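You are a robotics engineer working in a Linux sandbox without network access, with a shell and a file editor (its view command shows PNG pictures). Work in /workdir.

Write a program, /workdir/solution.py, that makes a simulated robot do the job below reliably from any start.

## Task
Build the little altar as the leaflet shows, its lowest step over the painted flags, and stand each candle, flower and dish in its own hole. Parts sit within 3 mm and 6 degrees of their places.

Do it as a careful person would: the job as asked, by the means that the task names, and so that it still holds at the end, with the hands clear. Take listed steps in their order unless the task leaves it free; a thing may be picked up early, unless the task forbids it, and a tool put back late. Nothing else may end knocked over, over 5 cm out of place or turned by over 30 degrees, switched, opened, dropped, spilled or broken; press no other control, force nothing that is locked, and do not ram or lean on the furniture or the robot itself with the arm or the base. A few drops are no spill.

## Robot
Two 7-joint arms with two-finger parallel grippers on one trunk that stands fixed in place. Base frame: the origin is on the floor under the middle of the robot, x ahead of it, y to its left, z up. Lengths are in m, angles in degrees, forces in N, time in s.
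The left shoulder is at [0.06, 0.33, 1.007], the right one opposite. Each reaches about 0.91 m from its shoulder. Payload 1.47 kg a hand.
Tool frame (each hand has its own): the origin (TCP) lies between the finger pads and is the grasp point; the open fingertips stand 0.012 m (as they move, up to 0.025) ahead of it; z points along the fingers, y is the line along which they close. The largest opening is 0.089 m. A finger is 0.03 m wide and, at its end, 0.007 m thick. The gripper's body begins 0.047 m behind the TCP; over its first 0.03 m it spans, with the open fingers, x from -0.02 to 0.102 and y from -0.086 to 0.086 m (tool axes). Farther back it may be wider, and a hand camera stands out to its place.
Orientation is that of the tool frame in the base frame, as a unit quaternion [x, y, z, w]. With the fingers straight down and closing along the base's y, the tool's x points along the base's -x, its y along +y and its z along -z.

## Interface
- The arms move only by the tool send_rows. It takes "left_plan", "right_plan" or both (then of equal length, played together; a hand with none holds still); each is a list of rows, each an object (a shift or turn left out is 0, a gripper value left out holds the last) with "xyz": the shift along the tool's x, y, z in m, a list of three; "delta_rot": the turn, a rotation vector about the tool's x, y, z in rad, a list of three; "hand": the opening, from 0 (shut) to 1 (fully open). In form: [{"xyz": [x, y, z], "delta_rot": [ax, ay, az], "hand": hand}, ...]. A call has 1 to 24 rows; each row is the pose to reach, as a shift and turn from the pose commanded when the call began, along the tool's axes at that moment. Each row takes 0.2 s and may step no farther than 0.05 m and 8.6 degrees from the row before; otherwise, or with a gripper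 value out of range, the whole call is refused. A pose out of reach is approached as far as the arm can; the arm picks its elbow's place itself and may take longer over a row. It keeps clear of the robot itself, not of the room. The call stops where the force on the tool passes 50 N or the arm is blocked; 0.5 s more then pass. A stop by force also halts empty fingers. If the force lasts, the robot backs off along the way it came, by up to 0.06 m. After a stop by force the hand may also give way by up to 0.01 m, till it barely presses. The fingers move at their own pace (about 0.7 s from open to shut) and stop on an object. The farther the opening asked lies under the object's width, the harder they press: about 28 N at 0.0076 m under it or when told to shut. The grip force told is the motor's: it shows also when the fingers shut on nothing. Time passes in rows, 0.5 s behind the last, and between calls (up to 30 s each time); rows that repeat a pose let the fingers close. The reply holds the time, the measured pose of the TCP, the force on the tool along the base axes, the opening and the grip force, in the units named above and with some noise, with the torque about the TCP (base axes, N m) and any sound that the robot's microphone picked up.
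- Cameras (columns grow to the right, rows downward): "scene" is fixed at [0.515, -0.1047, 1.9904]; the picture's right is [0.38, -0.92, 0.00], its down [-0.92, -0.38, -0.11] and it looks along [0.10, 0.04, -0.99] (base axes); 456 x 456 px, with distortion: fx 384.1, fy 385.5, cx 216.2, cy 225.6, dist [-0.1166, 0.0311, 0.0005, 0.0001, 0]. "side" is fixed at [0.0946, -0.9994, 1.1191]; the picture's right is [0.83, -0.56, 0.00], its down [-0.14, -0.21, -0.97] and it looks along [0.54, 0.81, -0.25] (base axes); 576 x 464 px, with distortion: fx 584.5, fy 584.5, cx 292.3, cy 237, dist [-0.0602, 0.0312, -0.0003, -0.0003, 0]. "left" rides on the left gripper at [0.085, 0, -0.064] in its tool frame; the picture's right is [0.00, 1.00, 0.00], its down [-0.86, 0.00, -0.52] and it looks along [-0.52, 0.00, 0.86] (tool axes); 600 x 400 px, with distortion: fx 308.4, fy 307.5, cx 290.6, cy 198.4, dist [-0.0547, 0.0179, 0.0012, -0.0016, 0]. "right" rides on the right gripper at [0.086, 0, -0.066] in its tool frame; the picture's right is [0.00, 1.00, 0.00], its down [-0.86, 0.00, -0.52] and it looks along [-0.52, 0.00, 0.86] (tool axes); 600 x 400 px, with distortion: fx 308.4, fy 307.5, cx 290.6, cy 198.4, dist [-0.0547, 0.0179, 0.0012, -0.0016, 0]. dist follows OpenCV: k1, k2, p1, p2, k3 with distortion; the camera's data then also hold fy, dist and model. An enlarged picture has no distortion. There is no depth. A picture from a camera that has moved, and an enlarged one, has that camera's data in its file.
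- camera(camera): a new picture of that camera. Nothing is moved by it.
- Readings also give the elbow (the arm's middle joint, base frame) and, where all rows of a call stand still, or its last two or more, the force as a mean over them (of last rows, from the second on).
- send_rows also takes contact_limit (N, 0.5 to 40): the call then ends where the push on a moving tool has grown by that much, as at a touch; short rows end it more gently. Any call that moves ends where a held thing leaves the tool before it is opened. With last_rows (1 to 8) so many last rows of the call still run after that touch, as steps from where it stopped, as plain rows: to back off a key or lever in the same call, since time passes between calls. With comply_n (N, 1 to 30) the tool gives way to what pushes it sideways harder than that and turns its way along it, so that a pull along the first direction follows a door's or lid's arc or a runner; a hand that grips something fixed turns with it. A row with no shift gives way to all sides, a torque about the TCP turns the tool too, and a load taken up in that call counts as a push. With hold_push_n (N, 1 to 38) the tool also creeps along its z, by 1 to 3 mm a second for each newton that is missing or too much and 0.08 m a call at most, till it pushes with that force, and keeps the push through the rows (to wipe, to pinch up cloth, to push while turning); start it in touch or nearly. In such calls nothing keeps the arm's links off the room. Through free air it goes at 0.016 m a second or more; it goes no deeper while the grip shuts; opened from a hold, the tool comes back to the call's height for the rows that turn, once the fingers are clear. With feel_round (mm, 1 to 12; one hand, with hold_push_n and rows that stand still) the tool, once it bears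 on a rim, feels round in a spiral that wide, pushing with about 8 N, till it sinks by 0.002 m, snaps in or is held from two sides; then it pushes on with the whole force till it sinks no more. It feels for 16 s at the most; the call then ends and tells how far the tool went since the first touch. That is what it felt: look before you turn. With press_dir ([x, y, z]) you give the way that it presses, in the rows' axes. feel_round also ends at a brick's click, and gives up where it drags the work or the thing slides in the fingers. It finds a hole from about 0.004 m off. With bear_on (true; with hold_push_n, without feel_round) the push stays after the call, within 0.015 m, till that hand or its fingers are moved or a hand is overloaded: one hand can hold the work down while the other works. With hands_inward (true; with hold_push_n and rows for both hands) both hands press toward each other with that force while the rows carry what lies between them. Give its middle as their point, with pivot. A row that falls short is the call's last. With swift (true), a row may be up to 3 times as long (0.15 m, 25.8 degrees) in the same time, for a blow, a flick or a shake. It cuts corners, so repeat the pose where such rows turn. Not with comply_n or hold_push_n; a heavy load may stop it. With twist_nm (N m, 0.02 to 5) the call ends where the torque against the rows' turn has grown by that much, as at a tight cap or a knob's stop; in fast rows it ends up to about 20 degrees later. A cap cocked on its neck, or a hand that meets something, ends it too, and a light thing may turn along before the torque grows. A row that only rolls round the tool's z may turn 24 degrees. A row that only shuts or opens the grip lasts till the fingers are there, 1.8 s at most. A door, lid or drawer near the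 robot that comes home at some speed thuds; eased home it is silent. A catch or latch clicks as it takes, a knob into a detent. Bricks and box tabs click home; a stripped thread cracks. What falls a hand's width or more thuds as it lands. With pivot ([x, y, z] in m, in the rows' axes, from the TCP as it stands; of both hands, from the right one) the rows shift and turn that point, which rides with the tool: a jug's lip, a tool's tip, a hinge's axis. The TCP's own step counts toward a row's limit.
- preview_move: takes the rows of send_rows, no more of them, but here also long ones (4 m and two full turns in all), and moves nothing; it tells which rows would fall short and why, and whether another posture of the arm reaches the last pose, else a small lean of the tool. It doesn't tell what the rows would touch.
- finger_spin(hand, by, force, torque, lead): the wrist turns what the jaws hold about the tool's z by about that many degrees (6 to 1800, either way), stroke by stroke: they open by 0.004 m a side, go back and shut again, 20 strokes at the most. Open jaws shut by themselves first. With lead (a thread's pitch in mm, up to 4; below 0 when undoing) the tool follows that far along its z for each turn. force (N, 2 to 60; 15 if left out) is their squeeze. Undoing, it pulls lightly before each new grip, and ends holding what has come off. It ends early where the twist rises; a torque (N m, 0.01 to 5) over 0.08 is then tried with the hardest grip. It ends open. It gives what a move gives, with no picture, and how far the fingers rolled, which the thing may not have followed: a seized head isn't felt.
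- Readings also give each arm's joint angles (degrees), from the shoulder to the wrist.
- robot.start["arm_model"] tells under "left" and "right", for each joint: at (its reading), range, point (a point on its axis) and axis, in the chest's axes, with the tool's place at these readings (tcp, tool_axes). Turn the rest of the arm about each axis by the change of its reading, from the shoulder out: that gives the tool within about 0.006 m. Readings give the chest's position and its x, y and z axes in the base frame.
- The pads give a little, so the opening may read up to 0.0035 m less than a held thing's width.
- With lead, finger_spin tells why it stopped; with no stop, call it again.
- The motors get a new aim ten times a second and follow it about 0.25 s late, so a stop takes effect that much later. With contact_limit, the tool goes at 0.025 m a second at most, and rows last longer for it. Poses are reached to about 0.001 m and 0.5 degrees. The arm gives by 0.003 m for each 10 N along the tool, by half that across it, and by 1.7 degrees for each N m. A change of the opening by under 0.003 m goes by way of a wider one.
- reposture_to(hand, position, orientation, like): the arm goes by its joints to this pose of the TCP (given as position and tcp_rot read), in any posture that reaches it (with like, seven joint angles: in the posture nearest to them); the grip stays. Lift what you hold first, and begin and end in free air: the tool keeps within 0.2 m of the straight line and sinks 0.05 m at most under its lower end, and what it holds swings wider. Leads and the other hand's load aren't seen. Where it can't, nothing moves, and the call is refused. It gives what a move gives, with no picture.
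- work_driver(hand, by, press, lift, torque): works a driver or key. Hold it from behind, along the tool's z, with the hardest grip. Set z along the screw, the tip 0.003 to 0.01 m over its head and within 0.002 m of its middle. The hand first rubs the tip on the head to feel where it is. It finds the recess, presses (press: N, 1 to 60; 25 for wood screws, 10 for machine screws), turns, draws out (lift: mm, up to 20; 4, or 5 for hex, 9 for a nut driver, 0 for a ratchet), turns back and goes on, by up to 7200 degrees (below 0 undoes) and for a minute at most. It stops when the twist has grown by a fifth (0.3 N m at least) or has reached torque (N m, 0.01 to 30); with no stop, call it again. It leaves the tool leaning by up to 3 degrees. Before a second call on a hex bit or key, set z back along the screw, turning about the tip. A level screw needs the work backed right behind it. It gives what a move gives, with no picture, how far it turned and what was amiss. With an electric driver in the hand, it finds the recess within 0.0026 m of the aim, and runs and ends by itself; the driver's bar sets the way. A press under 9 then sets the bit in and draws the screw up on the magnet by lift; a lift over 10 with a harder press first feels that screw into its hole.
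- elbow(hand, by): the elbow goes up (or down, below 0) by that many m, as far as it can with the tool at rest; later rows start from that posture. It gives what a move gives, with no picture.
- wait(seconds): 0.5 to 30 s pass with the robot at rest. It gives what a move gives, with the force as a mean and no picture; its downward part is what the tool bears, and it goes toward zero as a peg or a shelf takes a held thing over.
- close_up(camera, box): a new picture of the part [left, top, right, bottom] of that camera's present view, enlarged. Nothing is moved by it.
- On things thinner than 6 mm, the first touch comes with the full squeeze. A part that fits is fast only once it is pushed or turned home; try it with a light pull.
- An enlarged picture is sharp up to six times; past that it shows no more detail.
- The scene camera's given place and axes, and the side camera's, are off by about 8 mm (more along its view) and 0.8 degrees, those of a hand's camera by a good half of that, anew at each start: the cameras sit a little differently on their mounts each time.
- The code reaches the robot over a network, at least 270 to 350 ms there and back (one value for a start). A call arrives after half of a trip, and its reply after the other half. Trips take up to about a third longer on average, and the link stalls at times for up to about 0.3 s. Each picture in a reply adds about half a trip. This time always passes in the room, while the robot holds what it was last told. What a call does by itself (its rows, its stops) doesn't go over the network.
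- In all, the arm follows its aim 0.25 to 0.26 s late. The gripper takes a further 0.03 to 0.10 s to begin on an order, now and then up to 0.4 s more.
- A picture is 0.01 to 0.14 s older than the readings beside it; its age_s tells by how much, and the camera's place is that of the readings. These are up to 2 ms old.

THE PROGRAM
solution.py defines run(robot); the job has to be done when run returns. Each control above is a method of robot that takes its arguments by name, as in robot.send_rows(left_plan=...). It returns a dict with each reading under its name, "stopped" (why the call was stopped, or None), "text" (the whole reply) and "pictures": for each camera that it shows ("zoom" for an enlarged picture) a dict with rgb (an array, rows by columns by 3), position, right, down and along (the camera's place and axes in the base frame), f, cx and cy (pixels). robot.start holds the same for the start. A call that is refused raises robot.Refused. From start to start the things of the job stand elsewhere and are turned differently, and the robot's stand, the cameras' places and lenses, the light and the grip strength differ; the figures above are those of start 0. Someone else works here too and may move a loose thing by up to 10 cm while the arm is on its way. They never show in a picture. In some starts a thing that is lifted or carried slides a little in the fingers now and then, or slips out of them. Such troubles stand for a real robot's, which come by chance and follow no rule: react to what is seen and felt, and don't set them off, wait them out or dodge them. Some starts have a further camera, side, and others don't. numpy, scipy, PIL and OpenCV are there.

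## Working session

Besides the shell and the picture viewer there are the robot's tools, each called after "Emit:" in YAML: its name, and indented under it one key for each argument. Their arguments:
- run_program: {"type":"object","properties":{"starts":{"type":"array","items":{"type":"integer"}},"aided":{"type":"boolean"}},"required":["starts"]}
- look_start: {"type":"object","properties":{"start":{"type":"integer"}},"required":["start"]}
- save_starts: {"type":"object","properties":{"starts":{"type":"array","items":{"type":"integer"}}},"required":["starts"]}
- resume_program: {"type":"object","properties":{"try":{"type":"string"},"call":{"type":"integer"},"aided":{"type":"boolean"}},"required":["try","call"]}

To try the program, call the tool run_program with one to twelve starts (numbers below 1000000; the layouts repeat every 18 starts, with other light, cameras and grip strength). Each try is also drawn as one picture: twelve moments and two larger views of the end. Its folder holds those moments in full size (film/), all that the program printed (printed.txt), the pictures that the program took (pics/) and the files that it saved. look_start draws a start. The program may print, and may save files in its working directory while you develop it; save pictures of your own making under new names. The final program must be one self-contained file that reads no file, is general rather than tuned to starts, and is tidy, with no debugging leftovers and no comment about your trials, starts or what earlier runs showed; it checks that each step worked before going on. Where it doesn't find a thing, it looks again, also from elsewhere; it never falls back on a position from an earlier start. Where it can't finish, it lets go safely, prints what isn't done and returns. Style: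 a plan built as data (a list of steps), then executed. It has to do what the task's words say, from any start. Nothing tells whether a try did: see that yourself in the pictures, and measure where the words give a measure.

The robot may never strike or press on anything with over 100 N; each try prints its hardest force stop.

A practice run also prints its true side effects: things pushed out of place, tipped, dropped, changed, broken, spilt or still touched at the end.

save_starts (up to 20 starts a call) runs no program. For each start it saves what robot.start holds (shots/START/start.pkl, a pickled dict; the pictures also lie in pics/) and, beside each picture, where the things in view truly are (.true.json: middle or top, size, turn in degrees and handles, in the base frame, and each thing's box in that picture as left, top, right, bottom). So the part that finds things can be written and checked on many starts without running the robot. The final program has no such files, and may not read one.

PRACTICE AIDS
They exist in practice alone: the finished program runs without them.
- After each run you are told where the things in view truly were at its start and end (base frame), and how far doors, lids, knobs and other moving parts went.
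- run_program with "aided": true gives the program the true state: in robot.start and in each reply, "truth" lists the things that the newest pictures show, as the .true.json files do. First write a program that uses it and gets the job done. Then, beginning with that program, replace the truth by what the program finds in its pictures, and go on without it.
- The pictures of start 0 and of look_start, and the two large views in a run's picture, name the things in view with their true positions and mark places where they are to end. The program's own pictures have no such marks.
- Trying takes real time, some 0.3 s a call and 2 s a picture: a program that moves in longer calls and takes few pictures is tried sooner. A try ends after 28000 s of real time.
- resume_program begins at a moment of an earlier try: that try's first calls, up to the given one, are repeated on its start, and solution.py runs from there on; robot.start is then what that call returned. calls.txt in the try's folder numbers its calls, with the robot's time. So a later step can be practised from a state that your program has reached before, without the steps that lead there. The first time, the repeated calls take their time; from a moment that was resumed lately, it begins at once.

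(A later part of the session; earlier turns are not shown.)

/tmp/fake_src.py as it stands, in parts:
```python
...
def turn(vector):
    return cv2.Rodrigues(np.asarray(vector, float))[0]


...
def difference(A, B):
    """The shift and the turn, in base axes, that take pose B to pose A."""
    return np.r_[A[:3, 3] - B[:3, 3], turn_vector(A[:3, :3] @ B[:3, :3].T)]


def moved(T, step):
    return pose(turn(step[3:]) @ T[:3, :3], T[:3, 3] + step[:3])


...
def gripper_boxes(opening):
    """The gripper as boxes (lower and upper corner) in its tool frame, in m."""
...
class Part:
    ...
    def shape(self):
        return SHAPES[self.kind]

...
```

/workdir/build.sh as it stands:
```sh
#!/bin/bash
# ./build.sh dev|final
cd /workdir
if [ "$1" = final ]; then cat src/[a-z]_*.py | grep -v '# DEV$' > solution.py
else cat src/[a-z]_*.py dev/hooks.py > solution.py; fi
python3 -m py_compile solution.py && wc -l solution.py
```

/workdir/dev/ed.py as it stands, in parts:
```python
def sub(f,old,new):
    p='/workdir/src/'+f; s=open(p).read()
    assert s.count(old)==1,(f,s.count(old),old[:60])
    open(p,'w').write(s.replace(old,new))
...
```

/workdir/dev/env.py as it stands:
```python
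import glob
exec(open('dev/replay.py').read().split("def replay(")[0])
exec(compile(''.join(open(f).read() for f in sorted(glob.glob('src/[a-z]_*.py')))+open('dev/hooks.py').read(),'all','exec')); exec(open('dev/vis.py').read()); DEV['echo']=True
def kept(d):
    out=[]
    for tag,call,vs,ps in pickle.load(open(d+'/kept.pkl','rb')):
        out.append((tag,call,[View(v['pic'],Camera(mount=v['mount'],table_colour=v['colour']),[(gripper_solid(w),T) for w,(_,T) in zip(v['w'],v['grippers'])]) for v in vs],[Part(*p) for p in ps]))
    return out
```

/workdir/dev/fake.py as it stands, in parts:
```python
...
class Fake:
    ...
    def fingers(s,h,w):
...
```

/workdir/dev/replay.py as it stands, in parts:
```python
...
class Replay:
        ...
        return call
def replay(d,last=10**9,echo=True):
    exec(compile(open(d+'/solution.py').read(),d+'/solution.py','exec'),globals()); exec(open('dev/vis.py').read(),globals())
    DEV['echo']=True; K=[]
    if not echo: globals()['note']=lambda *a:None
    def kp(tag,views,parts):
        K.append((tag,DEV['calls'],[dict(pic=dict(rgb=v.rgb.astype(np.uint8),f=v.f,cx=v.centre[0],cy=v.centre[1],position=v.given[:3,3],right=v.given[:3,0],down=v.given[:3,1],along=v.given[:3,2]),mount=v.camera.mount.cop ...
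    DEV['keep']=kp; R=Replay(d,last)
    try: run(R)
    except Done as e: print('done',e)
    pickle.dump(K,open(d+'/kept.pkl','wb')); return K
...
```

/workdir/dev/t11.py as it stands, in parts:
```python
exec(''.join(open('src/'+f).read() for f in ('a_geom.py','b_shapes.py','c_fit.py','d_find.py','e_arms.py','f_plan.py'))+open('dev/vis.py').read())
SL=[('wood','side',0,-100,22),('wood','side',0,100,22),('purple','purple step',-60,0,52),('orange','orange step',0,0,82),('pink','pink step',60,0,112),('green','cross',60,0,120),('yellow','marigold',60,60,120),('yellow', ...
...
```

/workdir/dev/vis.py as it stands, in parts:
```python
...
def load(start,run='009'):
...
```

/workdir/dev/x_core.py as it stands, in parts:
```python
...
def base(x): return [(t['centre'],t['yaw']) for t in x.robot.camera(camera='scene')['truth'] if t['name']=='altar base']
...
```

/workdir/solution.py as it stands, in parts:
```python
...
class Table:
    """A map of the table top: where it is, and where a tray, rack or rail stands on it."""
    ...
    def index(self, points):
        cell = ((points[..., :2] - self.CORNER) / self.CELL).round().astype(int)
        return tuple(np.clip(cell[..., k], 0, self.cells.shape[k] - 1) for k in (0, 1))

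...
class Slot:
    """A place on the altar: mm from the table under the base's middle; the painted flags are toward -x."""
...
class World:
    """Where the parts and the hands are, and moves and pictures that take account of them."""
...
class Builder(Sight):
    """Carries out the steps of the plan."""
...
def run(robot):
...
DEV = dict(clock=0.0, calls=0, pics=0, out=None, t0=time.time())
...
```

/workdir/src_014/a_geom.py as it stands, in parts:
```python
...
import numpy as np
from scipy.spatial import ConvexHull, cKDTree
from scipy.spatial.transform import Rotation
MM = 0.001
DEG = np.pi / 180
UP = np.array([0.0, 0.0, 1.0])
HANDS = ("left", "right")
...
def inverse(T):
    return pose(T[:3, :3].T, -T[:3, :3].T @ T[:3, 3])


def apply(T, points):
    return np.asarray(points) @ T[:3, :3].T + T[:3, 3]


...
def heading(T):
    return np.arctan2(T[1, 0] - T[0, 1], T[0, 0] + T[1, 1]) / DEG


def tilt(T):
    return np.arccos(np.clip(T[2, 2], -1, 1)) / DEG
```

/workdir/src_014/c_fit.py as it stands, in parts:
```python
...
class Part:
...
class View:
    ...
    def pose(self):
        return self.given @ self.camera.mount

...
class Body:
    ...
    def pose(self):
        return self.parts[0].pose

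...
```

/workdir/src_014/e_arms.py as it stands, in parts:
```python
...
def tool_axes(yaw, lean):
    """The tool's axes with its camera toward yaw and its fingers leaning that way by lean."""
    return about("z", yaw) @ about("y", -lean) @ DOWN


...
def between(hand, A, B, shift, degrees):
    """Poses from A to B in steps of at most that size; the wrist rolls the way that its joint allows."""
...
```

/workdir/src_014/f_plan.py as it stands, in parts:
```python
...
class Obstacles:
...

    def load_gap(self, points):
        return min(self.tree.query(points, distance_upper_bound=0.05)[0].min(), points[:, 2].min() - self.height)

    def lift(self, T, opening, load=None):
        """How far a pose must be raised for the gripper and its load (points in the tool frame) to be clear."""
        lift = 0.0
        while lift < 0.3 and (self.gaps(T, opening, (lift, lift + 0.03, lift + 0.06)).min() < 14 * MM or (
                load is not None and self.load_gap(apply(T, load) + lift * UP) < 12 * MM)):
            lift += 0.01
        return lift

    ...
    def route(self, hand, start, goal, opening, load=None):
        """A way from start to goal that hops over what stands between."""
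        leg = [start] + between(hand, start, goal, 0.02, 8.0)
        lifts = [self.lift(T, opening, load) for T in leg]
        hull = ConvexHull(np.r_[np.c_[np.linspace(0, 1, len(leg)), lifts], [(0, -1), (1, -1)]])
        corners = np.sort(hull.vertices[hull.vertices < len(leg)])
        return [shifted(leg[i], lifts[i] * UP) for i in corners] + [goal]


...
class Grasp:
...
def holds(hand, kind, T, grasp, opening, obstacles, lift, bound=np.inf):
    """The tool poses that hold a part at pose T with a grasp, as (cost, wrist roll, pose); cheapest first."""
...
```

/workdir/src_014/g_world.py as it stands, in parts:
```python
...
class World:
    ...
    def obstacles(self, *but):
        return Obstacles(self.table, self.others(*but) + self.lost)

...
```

```bash
cd /workdir && cat > dev/state.py <<'EOF'
"""state.py RUNDIR CALL: replays and pickles the builder's world to RUNDIR/state_CALL.pkl"""
import sys, pickle
exec(open('dev/replay.py').read().split("def replay(")[0])
d,last=sys.argv[1],int(sys.argv[2])
exec(compile(open(d+'/solution.py').read(),d+'/solution.py','exec'))
DEV['echo']=True; note=lambda *a:None
_init=World.__init__
def init(self,robot): globals()['B']=self; _init(self,robot)
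World.__init__=init
try: run(Replay(d,last))
except Done as e: print('done',e)
P=lambda p:(p.colour,p.kind,p.pose.copy(),p.sunk)
pickle.dump(dict(table=B.table.__dict__,parts=[P(p) for p in B.parts],lost=[P(p) for p in B.lost],base=B.parts.index(B.base),
  mounted=[((s.colour,s.kind,s.place),B.parts.index(p)) for s,p in B.mounted.items()],aims=B.arms.aims),open(f'{d}/state_{last}.pkl','wb'))
EOF
cat >> dev/env.py <<'EOF'
def world(d,call):
    s=pickle.load(open(f'{d}/state_{call}.pkl','rb'))
    B=Builder(Replay(d)); B.table=Table.__new__(Table); B.table.__dict__.update(s['table'])
    B.parts=[Part(*p) for p in s['parts']]; B.lost=[Part(*p) for p in s['lost']]; B.base=B.parts[s['base']]
    B.mounted={Slot(*k):B.parts[i] for k,i in s['mounted']}; B.arms.aims=s['aims']; return B
EOF
export OMP_NUM_THREADS=1
(python3 dev/state.py runs/015_start209 211 & python3 dev/state.py runs/015_start212 186; wait; python3 dev/state.py runs/015_start211 138 & python3 dev/state.py runs/015_start207 138; wait) 2>&1 | tail; ls runs/015_start2*/state*; sed -n 1,70p src/c_fit.py | grep -n "class Part" -A28; grep -n "class Part" -A40 src/*.py | head -60
```

```text
done 
done 
done 
done 
runs/015_start207/state_138.pkl
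runs/015_start209/state_211.pkl
runs/015_start211/state_138.pkl
runs/015_start212/state_186.pkl
6:class Part:
7-    colour: str
8-    kind: str
9-    pose: np.ndarray = None
10-    sunk: bool = True          # its peg or tongue is hidden in a hole
11-    shaded: bool = False       # it is held, and its colour dimmed by the hand
12-    strayed: bool = False      # it has been lost and found again
13-    support: float = 0.0       # how well the pictures bore out its last fit, 0 to 1
14-
15-    def __str__(self):
16-        return self.kind if self.colour in self.kind else f"{self.colour} {self.kind}"
17-
18-    @property
19-    def shape(self):
20-        return SHAPES[self.kind]
21-
22-    @property
23-    def fallen(self):
24-        return tilt(self.pose) > 30
25-
26-    @property
27-    def middle(self):
28-        return apply(self.pose, self.shape.middle)
29-
30-    @property
31-    def cloud(self):
32-        return apply(self.pose, self.shape.cloud)
33-
34-    @property
src/c_fit.py:6:class Part:
src/c_fit.py-7-    colour: str
src/c_fit.py-8-    kind: str
src/c_fit.py-9-    pose: np.ndarray = None
src/c_fit.py-10-    sunk: bool = True          # its peg or tongue is hidden in a hole
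src/c_fit.py-11-    shaded: bool = False       # it is held, and its colour dimmed by the hand
src/c_fit.py-12-    strayed: bool = False      # it has been lost and found again
src/c_fit.py-13-    support: float = 0.0       # how well the pictures bore out its last fit, 0 to 1
src/c_fit.py-14-
src/c_fit.py-15-    def __str__(self):
src/c_fit.py-16-        return self.kind if self.colour in self.kind else f"{self.colour} {self.kind}"
src/c_fit.py-17-
src/c_fit.py-18-    @property
src/c_fit.py-19-    def shape(self):
src/c_fit.py-20-        return SHAPES[self.kind]
src/c_fit.py-21-
src/c_fit.py-22-    @property
src/c_fit.py-23-    def fallen(self):
src/c_fit.py-24-        return tilt(self.pose) > 30
src/c_fit.py-25-
src/c_fit.py-26-    @property
src/c_fit.py-27-    def middle(self):
src/c_fit.py-28-        return apply(self.pose, self.shape.middle)
src/c_fit.py-29-
src/c_fit.py-30-    @property
src/c_fit.py-31-    def cloud(self):
src/c_fit.py-32-        return apply(self.pose, self.shape.cloud)
src/c_fit.py-33-
src/c_fit.py-34-    @property
src/c_fit.py-35-    def skin(self):
src/c_fit.py-36-        return apply(self.pose, self.shape.skin)
src/c_fit.py-37-
src/c_fit.py-38-
src/c_fit.py-39-@dataclass(eq=False)
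src/c_fit.py-40-class Camera:
src/c_fit.py-41-    """What is learnt about one camera: how it really sits, and the colour in which it shows the table."""
src/c_fit.py-42-    doubt: np.ndarray = field(default_factory=lambda: np.r_[[8 * MM] * 3, [0.8 * DEG] * 3])
src/c_fit.py-43-    mount: np.ndarray = field(default_factory=pose)
src/c_fit.py-44-    table_colour: np.ndarray = None
src/c_fit.py-45-
src/c_fit.py-46-
```

```bash
cd /workdir && export OMP_NUM_THREADS=1; cat > /tmp/t.py <<'EOF'
exec(open('dev/env.py').read())
for d,c in (('runs/015_start209',211),('runs/015_start212',186)):
    B=world(d,c); part=[p for p in B.parts+B.lost if p.kind=='orange step'][0]
    print(d,part.pose[:3,3],heading(part.pose),tilt(part.pose),'base',B.base.pose[:3,3],heading(B.base.pose), 'rel',apply(inverse(B.base.pose),part.pose[:3,3]))
    ob=B.obstacles(part)
    for y in range(-126,127,18):
        row=[]
        for under in (8,4,0,-2,-4):
            best=None
            for lean in (0,10,-10,20,-20,30,-30):
                tip=23*np.cos(lean*DEG)+15*abs(np.sin(lean*DEG))
                g=Grasp(pose(tool_axes(90,lean),np.array((0,y,tip-under-1.5))*MM),56*MM,0)
                for hand in HANDS:
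                    h=holds(hand,part.kind,part.pose,g,g.wide,ob,0.04)
                    if h and (best is None or h[0][0]<best): best=h[0][0]
            row.append('  - ' if best is None else '%4.1f'%best)
        print(y,*row)
EOF
python3 /tmp/t.py
```

```text
runs/015_start209 [0.7  0.08 0.76] 75.60340516016697 0.42712821227068637 base [ 0.63 -0.06  0.74] -0.6653613635970478 rel [0.07 0.14 0.02]
-126   -    -    -    -    - 
-108   -    -    -    -    - 
-90   -    -    -    -    - 
-72   -    -    -    -    - 
-54   -    -    -    -    - 
-36   -    -    -    -    - 
-18   -    -    -    -    - 
0   -    -    -    -    - 
18   -    -    -    -    - 
36   -    -    -    -    - 
54   -    -    -    -    - 
72   -    -    -    -    - 
90   -    -    -    -    - 
108   -    -    -   7.9  7.3
126   -    -   7.3  6.3  5.5
runs/015_start212 [0.69 0.1  0.75] 86.03215512289813 27.10407516653116 base [ 0.63 -0.06  0.74] -0.5857014507287988 rel [0.06 0.17 0.01]
-126   -    -    -    -    - 
-108   -    -    -    -    - 
-90   -    -    -    -    - 
-72   -    -    -    -    - 
-54   -    -    -    -    - 
-36   -    -    -    -    - 
-18   -    -    -    -    - 
0   -    -    -    -    - 
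18   -    -    -    -    - 
36   -    -    -    -    - 
54   -    -    -    -    - 
72   -    -    -    -    - 
90   -    -    -    -    - 
108   -    -    -    -    - 
126   -    -    -    -    - 
```

```bash
cd /workdir && export OMP_NUM_THREADS=1; cat > /tmp/e.py <<'EOF'
exec(open('dev/ed.py').read())
sub('a_geom.py','from scipy.spatial import ConvexHull','from scipy.ndimage import maximum_filter1d\nfrom scipy.spatial import ConvexHull')
sub('f_plan.py','''        """A way from start to goal that hops over what stands between."""
        leg = [start] + between(hand, start, goal, 0.02, 8.0)
        lifts = [self.lift(T, opening, load) for T in leg]
''','''        """A way from start to goal that hops over what stands between, widely since the arm cuts corners."""
        leg = [start] + between(hand, start, goal, 0.02, 8.0)
        lifts = maximum_filter1d([self.lift(T, opening, load) for T in leg], 5)
''')
sub('f_plan.py','''    def load_gap(self, points):
        return min(self.tree.query(points, distance_upper_bound=0.05)[0].min(), points[:, 2].min() - self.height)
''','''    def load_gap(self, points):
        """How near a load comes to anything, even if it slides down in the fingers."""
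        points = np.vstack([points, points - 0.018 * UP])
        return min(self.tree.query(points, distance_upper_bound=0.02)[0].min(), points[:, 2].min() - self.height)
''')
EOF
python3 /tmp/e.py; cat dev/fake.py | head -120
```

```text
"""Kinematic stand-in for the robot, to shake out logic errors offline. usage: fake.py start [events]"""
import sys, glob, os
src=''.join(open(f).read() for f in sorted(glob.glob('src/[a-z]_*.py')))+open('dev/hooks.py').read()
src=src.replace("        super().__init__(pieces)\n        samples = []","        super().__init__(pieces); self.holes=holes\n        samples = []")
open('/tmp/fake_src.py','w').write(src); exec(compile(src,'/tmp/fake_src.py','exec'))
exec(open('dev/vis.py').read())
TC=np.array([91,71,53.])
def rgb_of(name):
    line=COLOURS[name][2]; a,b,l=line[len(line)//2] if len(line)>2 else np.mean(line,0); g=l-(a+b)/3
    return np.clip((np.exp([g+a,g,g+b])-.03)*TC,0,255)
def faces(solid):
    if not hasattr(solid,'F'):
        solid.F=[]
        for k,(h,pl) in enumerate(zip(solid.hulls,solid.planes)):
            for p in pl:
                v=h.points[np.abs(h.points@p[:3]+p[3])<2e-6]
                if len(v)>2: solid.F.append((k,p,v))
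    return solid.F
def render(T,f,c,size,items):
    S=2; W,H=size[0]*S,size[1]*S; f=f*S; c=(np.array(c)+.5)*S-.5
    im=np.full((H,W,3),170,np.float32); iz=np.zeros((H,W),np.float32); I=inverse(T)
    def poly(v,n,d,col,bias=1):
        if v[:,2].min()<.01:
            hull=v[cv2.convexHull((v@np.linalg.svd(n[None])[2][1:].T).astype(np.float32),returnPoints=False)[:,0]]; out=[]
            for a,b in zip(hull,np.roll(hull,-1,0)):
                if a[2]>=.01: out.append(a)
                if (a[2]>=.01)!=(b[2]>=.01): out.append(a+(b-a)*(.01-a[2])/(b[2]-a[2]))
            if len(out)<3: return
            v=np.array(out)
        u=v[:,:2]/v[:,2:]*f+c; lo=np.maximum(u.min(0).astype(int)-1,0); hi=np.minimum(u.max(0).astype(int)+2,[W,H])
        if (hi<=lo).any(): return
        m=np.zeros((hi[1]-lo[1],hi[0]-lo[0]),np.uint8); cv2.fillPoly(m,[cv2.convexHull(((u-lo)*16).round().astype(np.int32))],1,8,4)
        z=-(n[0]*(np.arange(lo[0],hi[0])-c[0])/f+n[2]+n[1]*(np.arange(lo[1],hi[1])[:,None]-c[1])/f)/d
        z=np.clip(z,1/v[:,2].max(),1/v[:,2].min())*bias
        sl=np.s_[lo[1]:hi[1],lo[0]:hi[0]]; m=(m>0)&(z>iz[sl]); iz[sl][m]=z[m]; im[sl][m]=col
    for solid,P,name in items:
        M=I@P
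        for k,p,v in faces(solid):
            n=M[:3,:3]@p[:3]; d=p[3]-n@M[:3,3]
            if d<=1e-5: continue
            nm=(120,105,100) if k<2 and str(name) in('white','blue','yellow') else name
            col=rgb_of(nm) if isinstance(nm,str) else np.array(nm,float); nw=P[:3,:3]@p[:3]
            poly(apply(M,v),n,d,col*(.8+.2*nw[2]-.08*nw[0]+.04*nw[1]))
            if abs(p[2])>.999:
                for h in getattr(solid,'holes',()): poly(apply(M,np.c_[h*MM,np.full(len(h),v[0,2])]),n,d,col*.3,1.0005)
    im=cv2.GaussianBlur(cv2.resize(im,size,interpolation=cv2.INTER_AREA),(0,0),.6)
    return np.clip(im+np.random.randn(*im.shape)*2,0,255).astype(np.uint8)
class Fake:
    class Refused(Exception): pass
    def __init__(s,start,events=''):
        s.rng=np.random.default_rng(start); s.events=dict(e.split('=') for e in events.split(',') if e)
        st=pickle.load(open(f'shots/{start%18}/start.pkl','rb')); s.st=st; s.clock=0
        s.T={h:pose(Rotation.from_quat(st[h+'_tcp_rot']).as_matrix(),st[h+'_position']) for h in HANDS}; s.w={h:.089 for h in HANDS}
        s.lens={k:View(p,Camera()) for k,p in st['pictures'].items()}
        s.eye={h:inverse(s.T[h])@s.lens[h].given for h in HANDS}
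        s.err={k:moved(pose(),s.rng.normal(size=6)*np.r_[[.004]*3,[.4*DEG]*3]) for k in s.lens}
        s.P=[Part(*p) for p in pickle.load(open(f'dev/cal{start}.pkl','rb'))[1]]; s.base=s.P[0]; s.on=[]
        dz=.74-s.base.pose[2,3]
        for p in s.P:
            p.pose[2,3]+=dz
            if 'step' not in p.kind: p.pose=pose(about('z',heading(p.pose)),(*p.pose[:2,3],.74+[k[3] for k in KIT if k[1]==p.kind][0]*MM))
        B=lambda x,y,z,c:(Solid([box(x,y,z)]),pose(),c)
        s.fix=[B((530,1150),(-640,590),(700,740),TC),B((575,715),(-390,-250),(740,756),(140,115,85)),B((765,925),(-340,-260),(740,760),(95,75,48)),
               B((654,662),(145,385),(740,752),(150,125,95)),B((818,826),(145,385),(740,752),(150,125,95)),B((940,1130),(-250,200),(740,741),(220,220,215))]
        s.flag=Solid([box((-105.3,-105),(-120,120),(8,16))]); s.held={}; s.slots=[a[1] for a in PLAN if a[0]=='mount']; s.start=s.reply(); s.start['pictures']=st['pictures']; s.grips=0
    def reply(s,stopped=None,text=''):
        r=dict(stopped=stopped,text=text,pictures={},clock=s.clock)
        for h in HANDS: r.update({h+'_position':s.T[h][:3,3].tolist(),h+'_tcp_rot':Rotation.from_matrix(s.T[h][:3,:3]).as_quat().tolist(),h+'_grip_width':s.w[h],h+'_joint angles':Posture(h,s.T[h]).joints.tolist(),h+'_contact_force':[0,0,0]})
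        return r
    def wait(s,seconds): s.clock+=seconds; return s.reply()
    def elbow(s,hand,by): return s.reply()
    def reposture_to(s,hand,position,orientation,like):
        s.clock+=3; s.T[hand]=pose(Rotation.from_quat(orientation).as_matrix(),position)
        if hand in s.held: s.held[hand][0].pose=s.T[hand]@s.held[hand][1]
        return s.reply()
    def close_up(s,camera,box):
        L=s.lens[camera]; G=s.T[camera]@s.eye[camera] if camera in HANDS else L.given; k=L.size[0]/(box[2]-box[0]); c=(L.centre-box[:2])*k
        assert box[0]>=0 and box[1]>=0 and box[2]<=L.size[0] and box[3]<=L.size[1]
        items=s.fix+[(p.shape,p.pose,p.colour) for p in s.P]+[(s.flag,s.base.pose,(200,30,120))]+[(Solid([globals()['box'](*zip(a,b)) for a,b in gripper_boxes(s.w[h])[:-1]/MM]),s.T[h],(40,38,36)) for h in HANDS]
        r=s.reply(); r['pictures']={'zoom':dict(rgb=render(G@s.err[camera],L.f*k,c,tuple(int(v) for v in L.size),items),f=L.f*k,cx=c[0],cy=c[1],position=G[:3,3],right=G[:3,0],down=G[:3,1],along=G[:3,2])}
        return r
    def seat_of(s,p):
        c=[nearest_alike(p.kind,s.base.pose@pose(None,np.array(sl.place)*MM),p.pose) for sl in s.slots if sl.kind==p.kind]
        return min(c,key=lambda T:np.linalg.norm(T[:3,3]-p.pose[:3,3])) if c else None
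    def fingers(s,h,w):
        if h in s.held:
            if w>s.w[h]:
                p=s.held.pop(h)[0]; T=s.seat_of(p); d=difference(p.pose,T)
                if np.linalg.norm(d[:3])<.003:
                    if p not in s.on: s.on.append(p); print('   fake: seated',p.kind,change(p.pose,T))
                    p.pose=T
                else: print('   fake: released',p.kind,p.pose[:3,3],'tilt %.0f'%tilt(p.pose))
                s.w[h]=w
            return
        if w<s.w[h]:
            for p in s.P:
                q=apply(inverse(s.T[h]),p.skin); q=q[(np.abs(q[:,0])<.015)&(q[:,2]<.023)&(q[:,2]>-.016)&(np.abs(q[:,1])<s.w[h]/2+.001)]
                if len(q) and np.ptp(q[:,1])>max(w,.002):
                    off=(q[:,1].max()+q[:,1].min())/2; s.w[h]=np.ptp(q[:,1]); G=shifted(inverse(s.T[h])@p.pose,[0,-off*(p not in s.on),0]); s.held[h]=(p,G); s.grips+=1; s.rows=0
                    print('   fake: gripped',p.kind,'off %.1f'%(off/MM)); return
        s.w[h]=w
    def event(s,h):
        e=s.events.get(str(s.grips))
        if h not in s.held or not e: return
        s.rows+=1; kind,n,*a=e.split(':'); a=[float(v) for v in a]
        if s.rows!=int(n): return
        p,G=s.held[h]
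        if kind=='slide': s.held[h]=(p,pose(about('y',a[2]),(a[0]*MM,0,a[1]*MM))@G); print('   fake: SLIDE')
        if kind=='move': q=s.P[int(a[0])]; D=moved(q.pose,np.r_[a[1]*MM,a[2]*MM,0,0,0,a[3]*DEG])@inverse(q.pose); print('   fake: MOVE',q.kind); [setattr(r,'pose',D@r.pose) for r in [q]+(s.on if q is s.base else [])]
        if kind=='drop':
            R=about('z',a[2])@about('y',a[3])@about('x',a[4] if len(a)>4 else 0); p.pose=pose(R,(a[0],a[1],.74-(p.shape.corners@R[2]).min())); del s.held[h]; s.w[h]=0; print('   fake: DROP',p.kind); return 'the held thing left the tool'
    def send_rows(s,left_plan=None,right_plan=None,contact_limit=None,**kw):
        h='left' if left_plan else 'right'; rows=left_plan or right_plan; O=s.T[h]; last=pose(); assert 1<=len(rows)<=24
        for r in rows:
            D=pose(turn(r['delta_rot']),r['xyz']); d=difference(D,last); last=D
            if np.linalg.norm(d[:3])>.05 or np.linalg.norm(d[3:])>8.6*DEG: raise s.Refused('step too long %s'%d)
        s.clock+=.9; text=''
        for r in rows:
            T=O@pose(turn(r['delta_rot']),r['xyz']); s.clock+=.2
            if not Posture(h,T).spare>0: print('   fake: OUT OF REACH',h,describe(h,T)); return s.reply(None,'out of reach')
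```

```bash
cd /workdir && sed -n 120,170p dev/fake.py
```

```text
            if not Posture(h,T).spare>0: print('   fake: OUT OF REACH',h,describe(h,T)); return s.reply(None,'out of reach')
            if 'hand' in r: s.fingers(h,r['hand']*.089)
            before=s.T[h]; s.T[h]=T; e=s.event(h)
            if e: return s.reply(e)
            p=None
            if h in s.held:
                p,G=s.held[h]; N=T@G
                if p in s.on and N[2,3]-p.pose[2,3]<.002:
                    N=pose(about('z',heading(N)),(*N[:2,3],p.pose[2,3])); D=N@inverse(p.pose)
                    for q in [s.base]+s.on: q.pose=D@q.pose
                else:
                    if p in s.on: s.on.remove(p)
                    down=T[2,3]<before[2,3]-1e-5; p.pose=N; S=s.seat_of(p); floor=.74+N[2,3]-p.cloud[:,2].min()
                    if np.linalg.norm((S-N)[:2,3])<.02:
                        ends=p.shape.cloud[p.shape.cloud[:,2]<p.shape.cloud[:,2].min()+.001]
                        floor=S[2,3]+(DEPTH[p.kind] if np.linalg.norm((apply(S,ends)-apply(N,ends))[:,:2],axis=1).max()>.0018 else 0)
                    if down and N[2,3]<floor:
                        s.T[h]=shifted(T,(floor-N[2,3])*UP); p.pose=s.T[h]@G
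                        if not contact_limit: print('   fake: CRASH load',p.kind)
                        return s.reply('touch')
                    for q in s.P:
                        if q is not p and not contact_limit and overlap(p,q): print('   fake: load hits',q.kind)
            for q in s.P:
                if q is not p and np.linalg.norm(q.middle-T[:3,3])<.3:
                    x=apply(inverse(T),q.skin); b=gripper_boxes(s.w[h])
                    g=np.maximum(b[:,:1]-x,x-b[:,1:]).max(2).min()
                    if g<-.0005:
                        print('   fake: gripper hits',q.kind,'%.1f'%(g/MM))
                        if contact_limit: s.T[h]=before; return s.reply('touch')
            a=arms_apart(arm_balls('left',s.T['left']),arm_balls('right',s.T['right']))
            if a<0: print('   fake: ARMS %.0f'%(a/MM))
        return s.reply()
if __name__=='__main__':
    DEV['echo']=True; K=[]; DEV['keep']=lambda tag,views,parts:K.extend(overlay(v,parts,up=1) for v in views)
    F=Fake(int(sys.argv[1]),sys.argv[2] if len(sys.argv)>2 else '')
    try: run(F)
    finally:
        if K: sheet(K[-12:],'v/a.png',3)
        print(len(F.on),'mounted')
```

```bash
cd /workdir && export OMP_NUM_THREADS=1; python3 - <<'EOF'
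s=open('dev/fake.py').read()
s=s.replace("""        s.clock+=.9; text=''
""","""        s.clock+=.9; text=''
        if os.environ.get('LAG') and not contact_limit and 'hold_push_n' not in kw and len(rows)>3: s.lagged(h,[O]+[O@pose(turn(r['delta_rot']),r['xyz']) for r in rows])
""")
s=s.replace("""    def send_rows(""","""    def lagged(s,h,poses):
        p,G=s.held.get(h,(None,None)); others=[q for q in s.P if q is not p]; pts=np.vstack([q.skin for q in others]); own=np.concatenate([[q.kind]*len(q.shape.skin) for q in others]); tree=cKDTree(pts)
        T=poses[0]; worst=[(1,''),(1,'')]; b=gripper_boxes(s.w[h]); first=None
        for A,B in zip(poses,poses[1:]):
            for f in (.25,.5,.75,1):
                T=moved(T,difference(moved(A,f*difference(B,A)),T)*.05/.25)
                if np.linalg.norm((T-poses[0])[:2,3])<.012: continue
                x=apply(inverse(T),pts); m=np.linalg.norm(x,axis=1)<.2
                if m.any(): g=np.maximum(b[:,:1]-x[m],x[m]-b[:,1:]).max(2).min(0); worst[0]=min(worst[0],(g.min(),own[m][g.argmin()]))
                if p: d,i=tree.query(apply(T@G,p.shape.cloud)); worst[1]=min(worst[1],(d.min(),p.kind+'/'+own[i[d.argmin()]]))
        if min(worst)[0]<.014: print('   fake: LAG gripper %.0f %s load %.0f %s'%(worst[0][0]/MM,worst[0][1],worst[1][0]/MM,worst[1][1]))
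    def send_rows(""")
open('dev/fake.py','w').write(s)
EOF
mkdir -p /tmp/old && rm -rf /tmp/old/* && cp -r dev shots /tmp/old/ 2>/dev/null; cp -r src_014 /tmp/old/src; mkdir -p /tmp/old/v; sed -i 's#/tmp/fake_src.py#/tmp/fake_src_old.py#g' /tmp/old/dev/fake.py
(cd /tmp/old && LAG=1 timeout 570 python3 dev/fake.py 9 > /tmp/old9.txt 2>&1) & LAG=1 timeout 570 python3 dev/fake.py 9 > /tmp/new9.txt 2>&1; wait; grep -c . /tmp/old9.txt /tmp/new9.txt; for f in old9 new9; do echo $f; grep "LAG\|TROUBLE\|hits\|REACH\|mounted$\|CRASH\|ARMS\|Error" /tmp/$f.txt; tail -3 /tmp/$f.txt | cut -c1-150; done
```

```text
/tmp/old9.txt:349
/tmp/new9.txt:322
old9
   fake: LAG gripper 22 side load 3 side/side
   fake: LAG gripper 7 arch load 21 bowl/post
   fake: LAG gripper 15 orange step load 14 bowl/purple step
   fake: LAG gripper 14 orange step load 13 pot/purple step
   fake: LAG gripper 10 arch load 1000 
   fake: LAG gripper 38 side load 8 side/side
   fake: LAG gripper 14 side load 9 purple step/side
   fake: LAG gripper 10 side load 1000 
   fake: LAG gripper 15 side load 12 orange step/side
   fake: LAG gripper 13 side load 1000 
   fake: LAG gripper 13 side load 13 pink step/side
   fake: LAG gripper 35 post load 10 cross/marigold
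   fake: LAG gripper 13 cross load 1000 
   fake: LAG gripper 14 cross load 12 marigold/pink step
   fake: LAG gripper 10 pink step load 7 marigold/cross
   fake: LAG gripper 7 cross load 1000 
   fake: LAG gripper 27 marigold load 11 post/pink step
   fake: LAG gripper 12 post load 1000 
   fake: LAG gripper 10 post load 10 post/cross
   fake: LAG gripper 14 post load 12 arch/post
   fake: LAG gripper 10 arch load 1000 
   fake: LAG gripper 12 arch load 17 candle/orange step
   fake: LAG gripper 13 arch load 1000 
   fake: LAG gripper 13 arch load 8 candle/candle
   fake: LAG gripper 13 arch load 1000 
   fake: LAG gripper 14 arch load 10 candle/candle
   fake: LAG gripper 17 candle load 9 candle/candle
   fake: LAG gripper 12 arch load 23 pot/orange step
   fake: LAG gripper 13 arch load 19 bowl/orange step
18 mounted
[479 p113 871s c189] == withdraw
The altar is built.
18 mounted
new9
   fake: LAG gripper 13 cross load 1000 
   fake: LAG gripper 13 cross load 1000 
   fake: LAG gripper 13 post load 1000 
18 mounted
[534 p113 1001s c186] == withdraw
The altar is built.
18 mounted
```

```bash
cd /workdir && export OMP_NUM_THREADS=1; cat > /tmp/e.py <<'EOF'
exec(open('dev/ed.py').read())
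sub('f_plan.py','''        lifts = maximum_filter1d([self.lift(T, opening, load) for T in leg], 5)
''','''        heights, lifts = np.array([(T[2, 3], self.lift(T, opening, load)) for T in leg]).T
        lifts = np.maximum(maximum_filter1d((heights + lifts) * (lifts > 0), 5) - heights, 0)
''')
EOF
python3 /tmp/e.py; sed -i 's#/tmp/fake_src.py#/tmp/fake_src_%d.py#g; s#open(.\/tmp\/fake_src_%d.py.,#open("/tmp/fake_src_%d.py"%os.getpid(),#; s#compile(src,.\/tmp\/fake_src_%d.py.,#compile(src,"/tmp/fake_src_%d.py"%os.getpid(),#' dev/fake.py; sed -n 5p dev/fake.py
LAG=1 timeout 570 python3 dev/fake.py 9 > /tmp/new9.txt 2>&1 & LAG=1 timeout 570 python3 dev/fake.py 12 > /tmp/new12.txt 2>&1; wait; for f in new9 new12; do echo $f; grep "LAG\|TROUBLE\|hits\|REACH\|mounted$\|CRASH\|ARMS\|Error" /tmp/$f.txt; tail -3 /tmp/$f.txt | cut -c1-150; done
```

```text
open("/tmp/fake_src_%d.py"%os.getpid(),'w').write(src); exec(compile(src,"/tmp/fake_src_%d.py"%os.getpid(),'exec'))
new9
   fake: LAG gripper 14 cross load 1000 
18 mounted
[518 p113 966s c177] == withdraw
The altar is built.
18 mounted
new12
   fake: LAG gripper 13 cross load 1000 
18 mounted
[520 p113 971s c175] == withdraw
The altar is built.
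18 mounted
```

```bash
cd /workdir && ./build.sh dev && rm -rf src_016 && cp -r src src_016
```

```text
1946 solution.py
```

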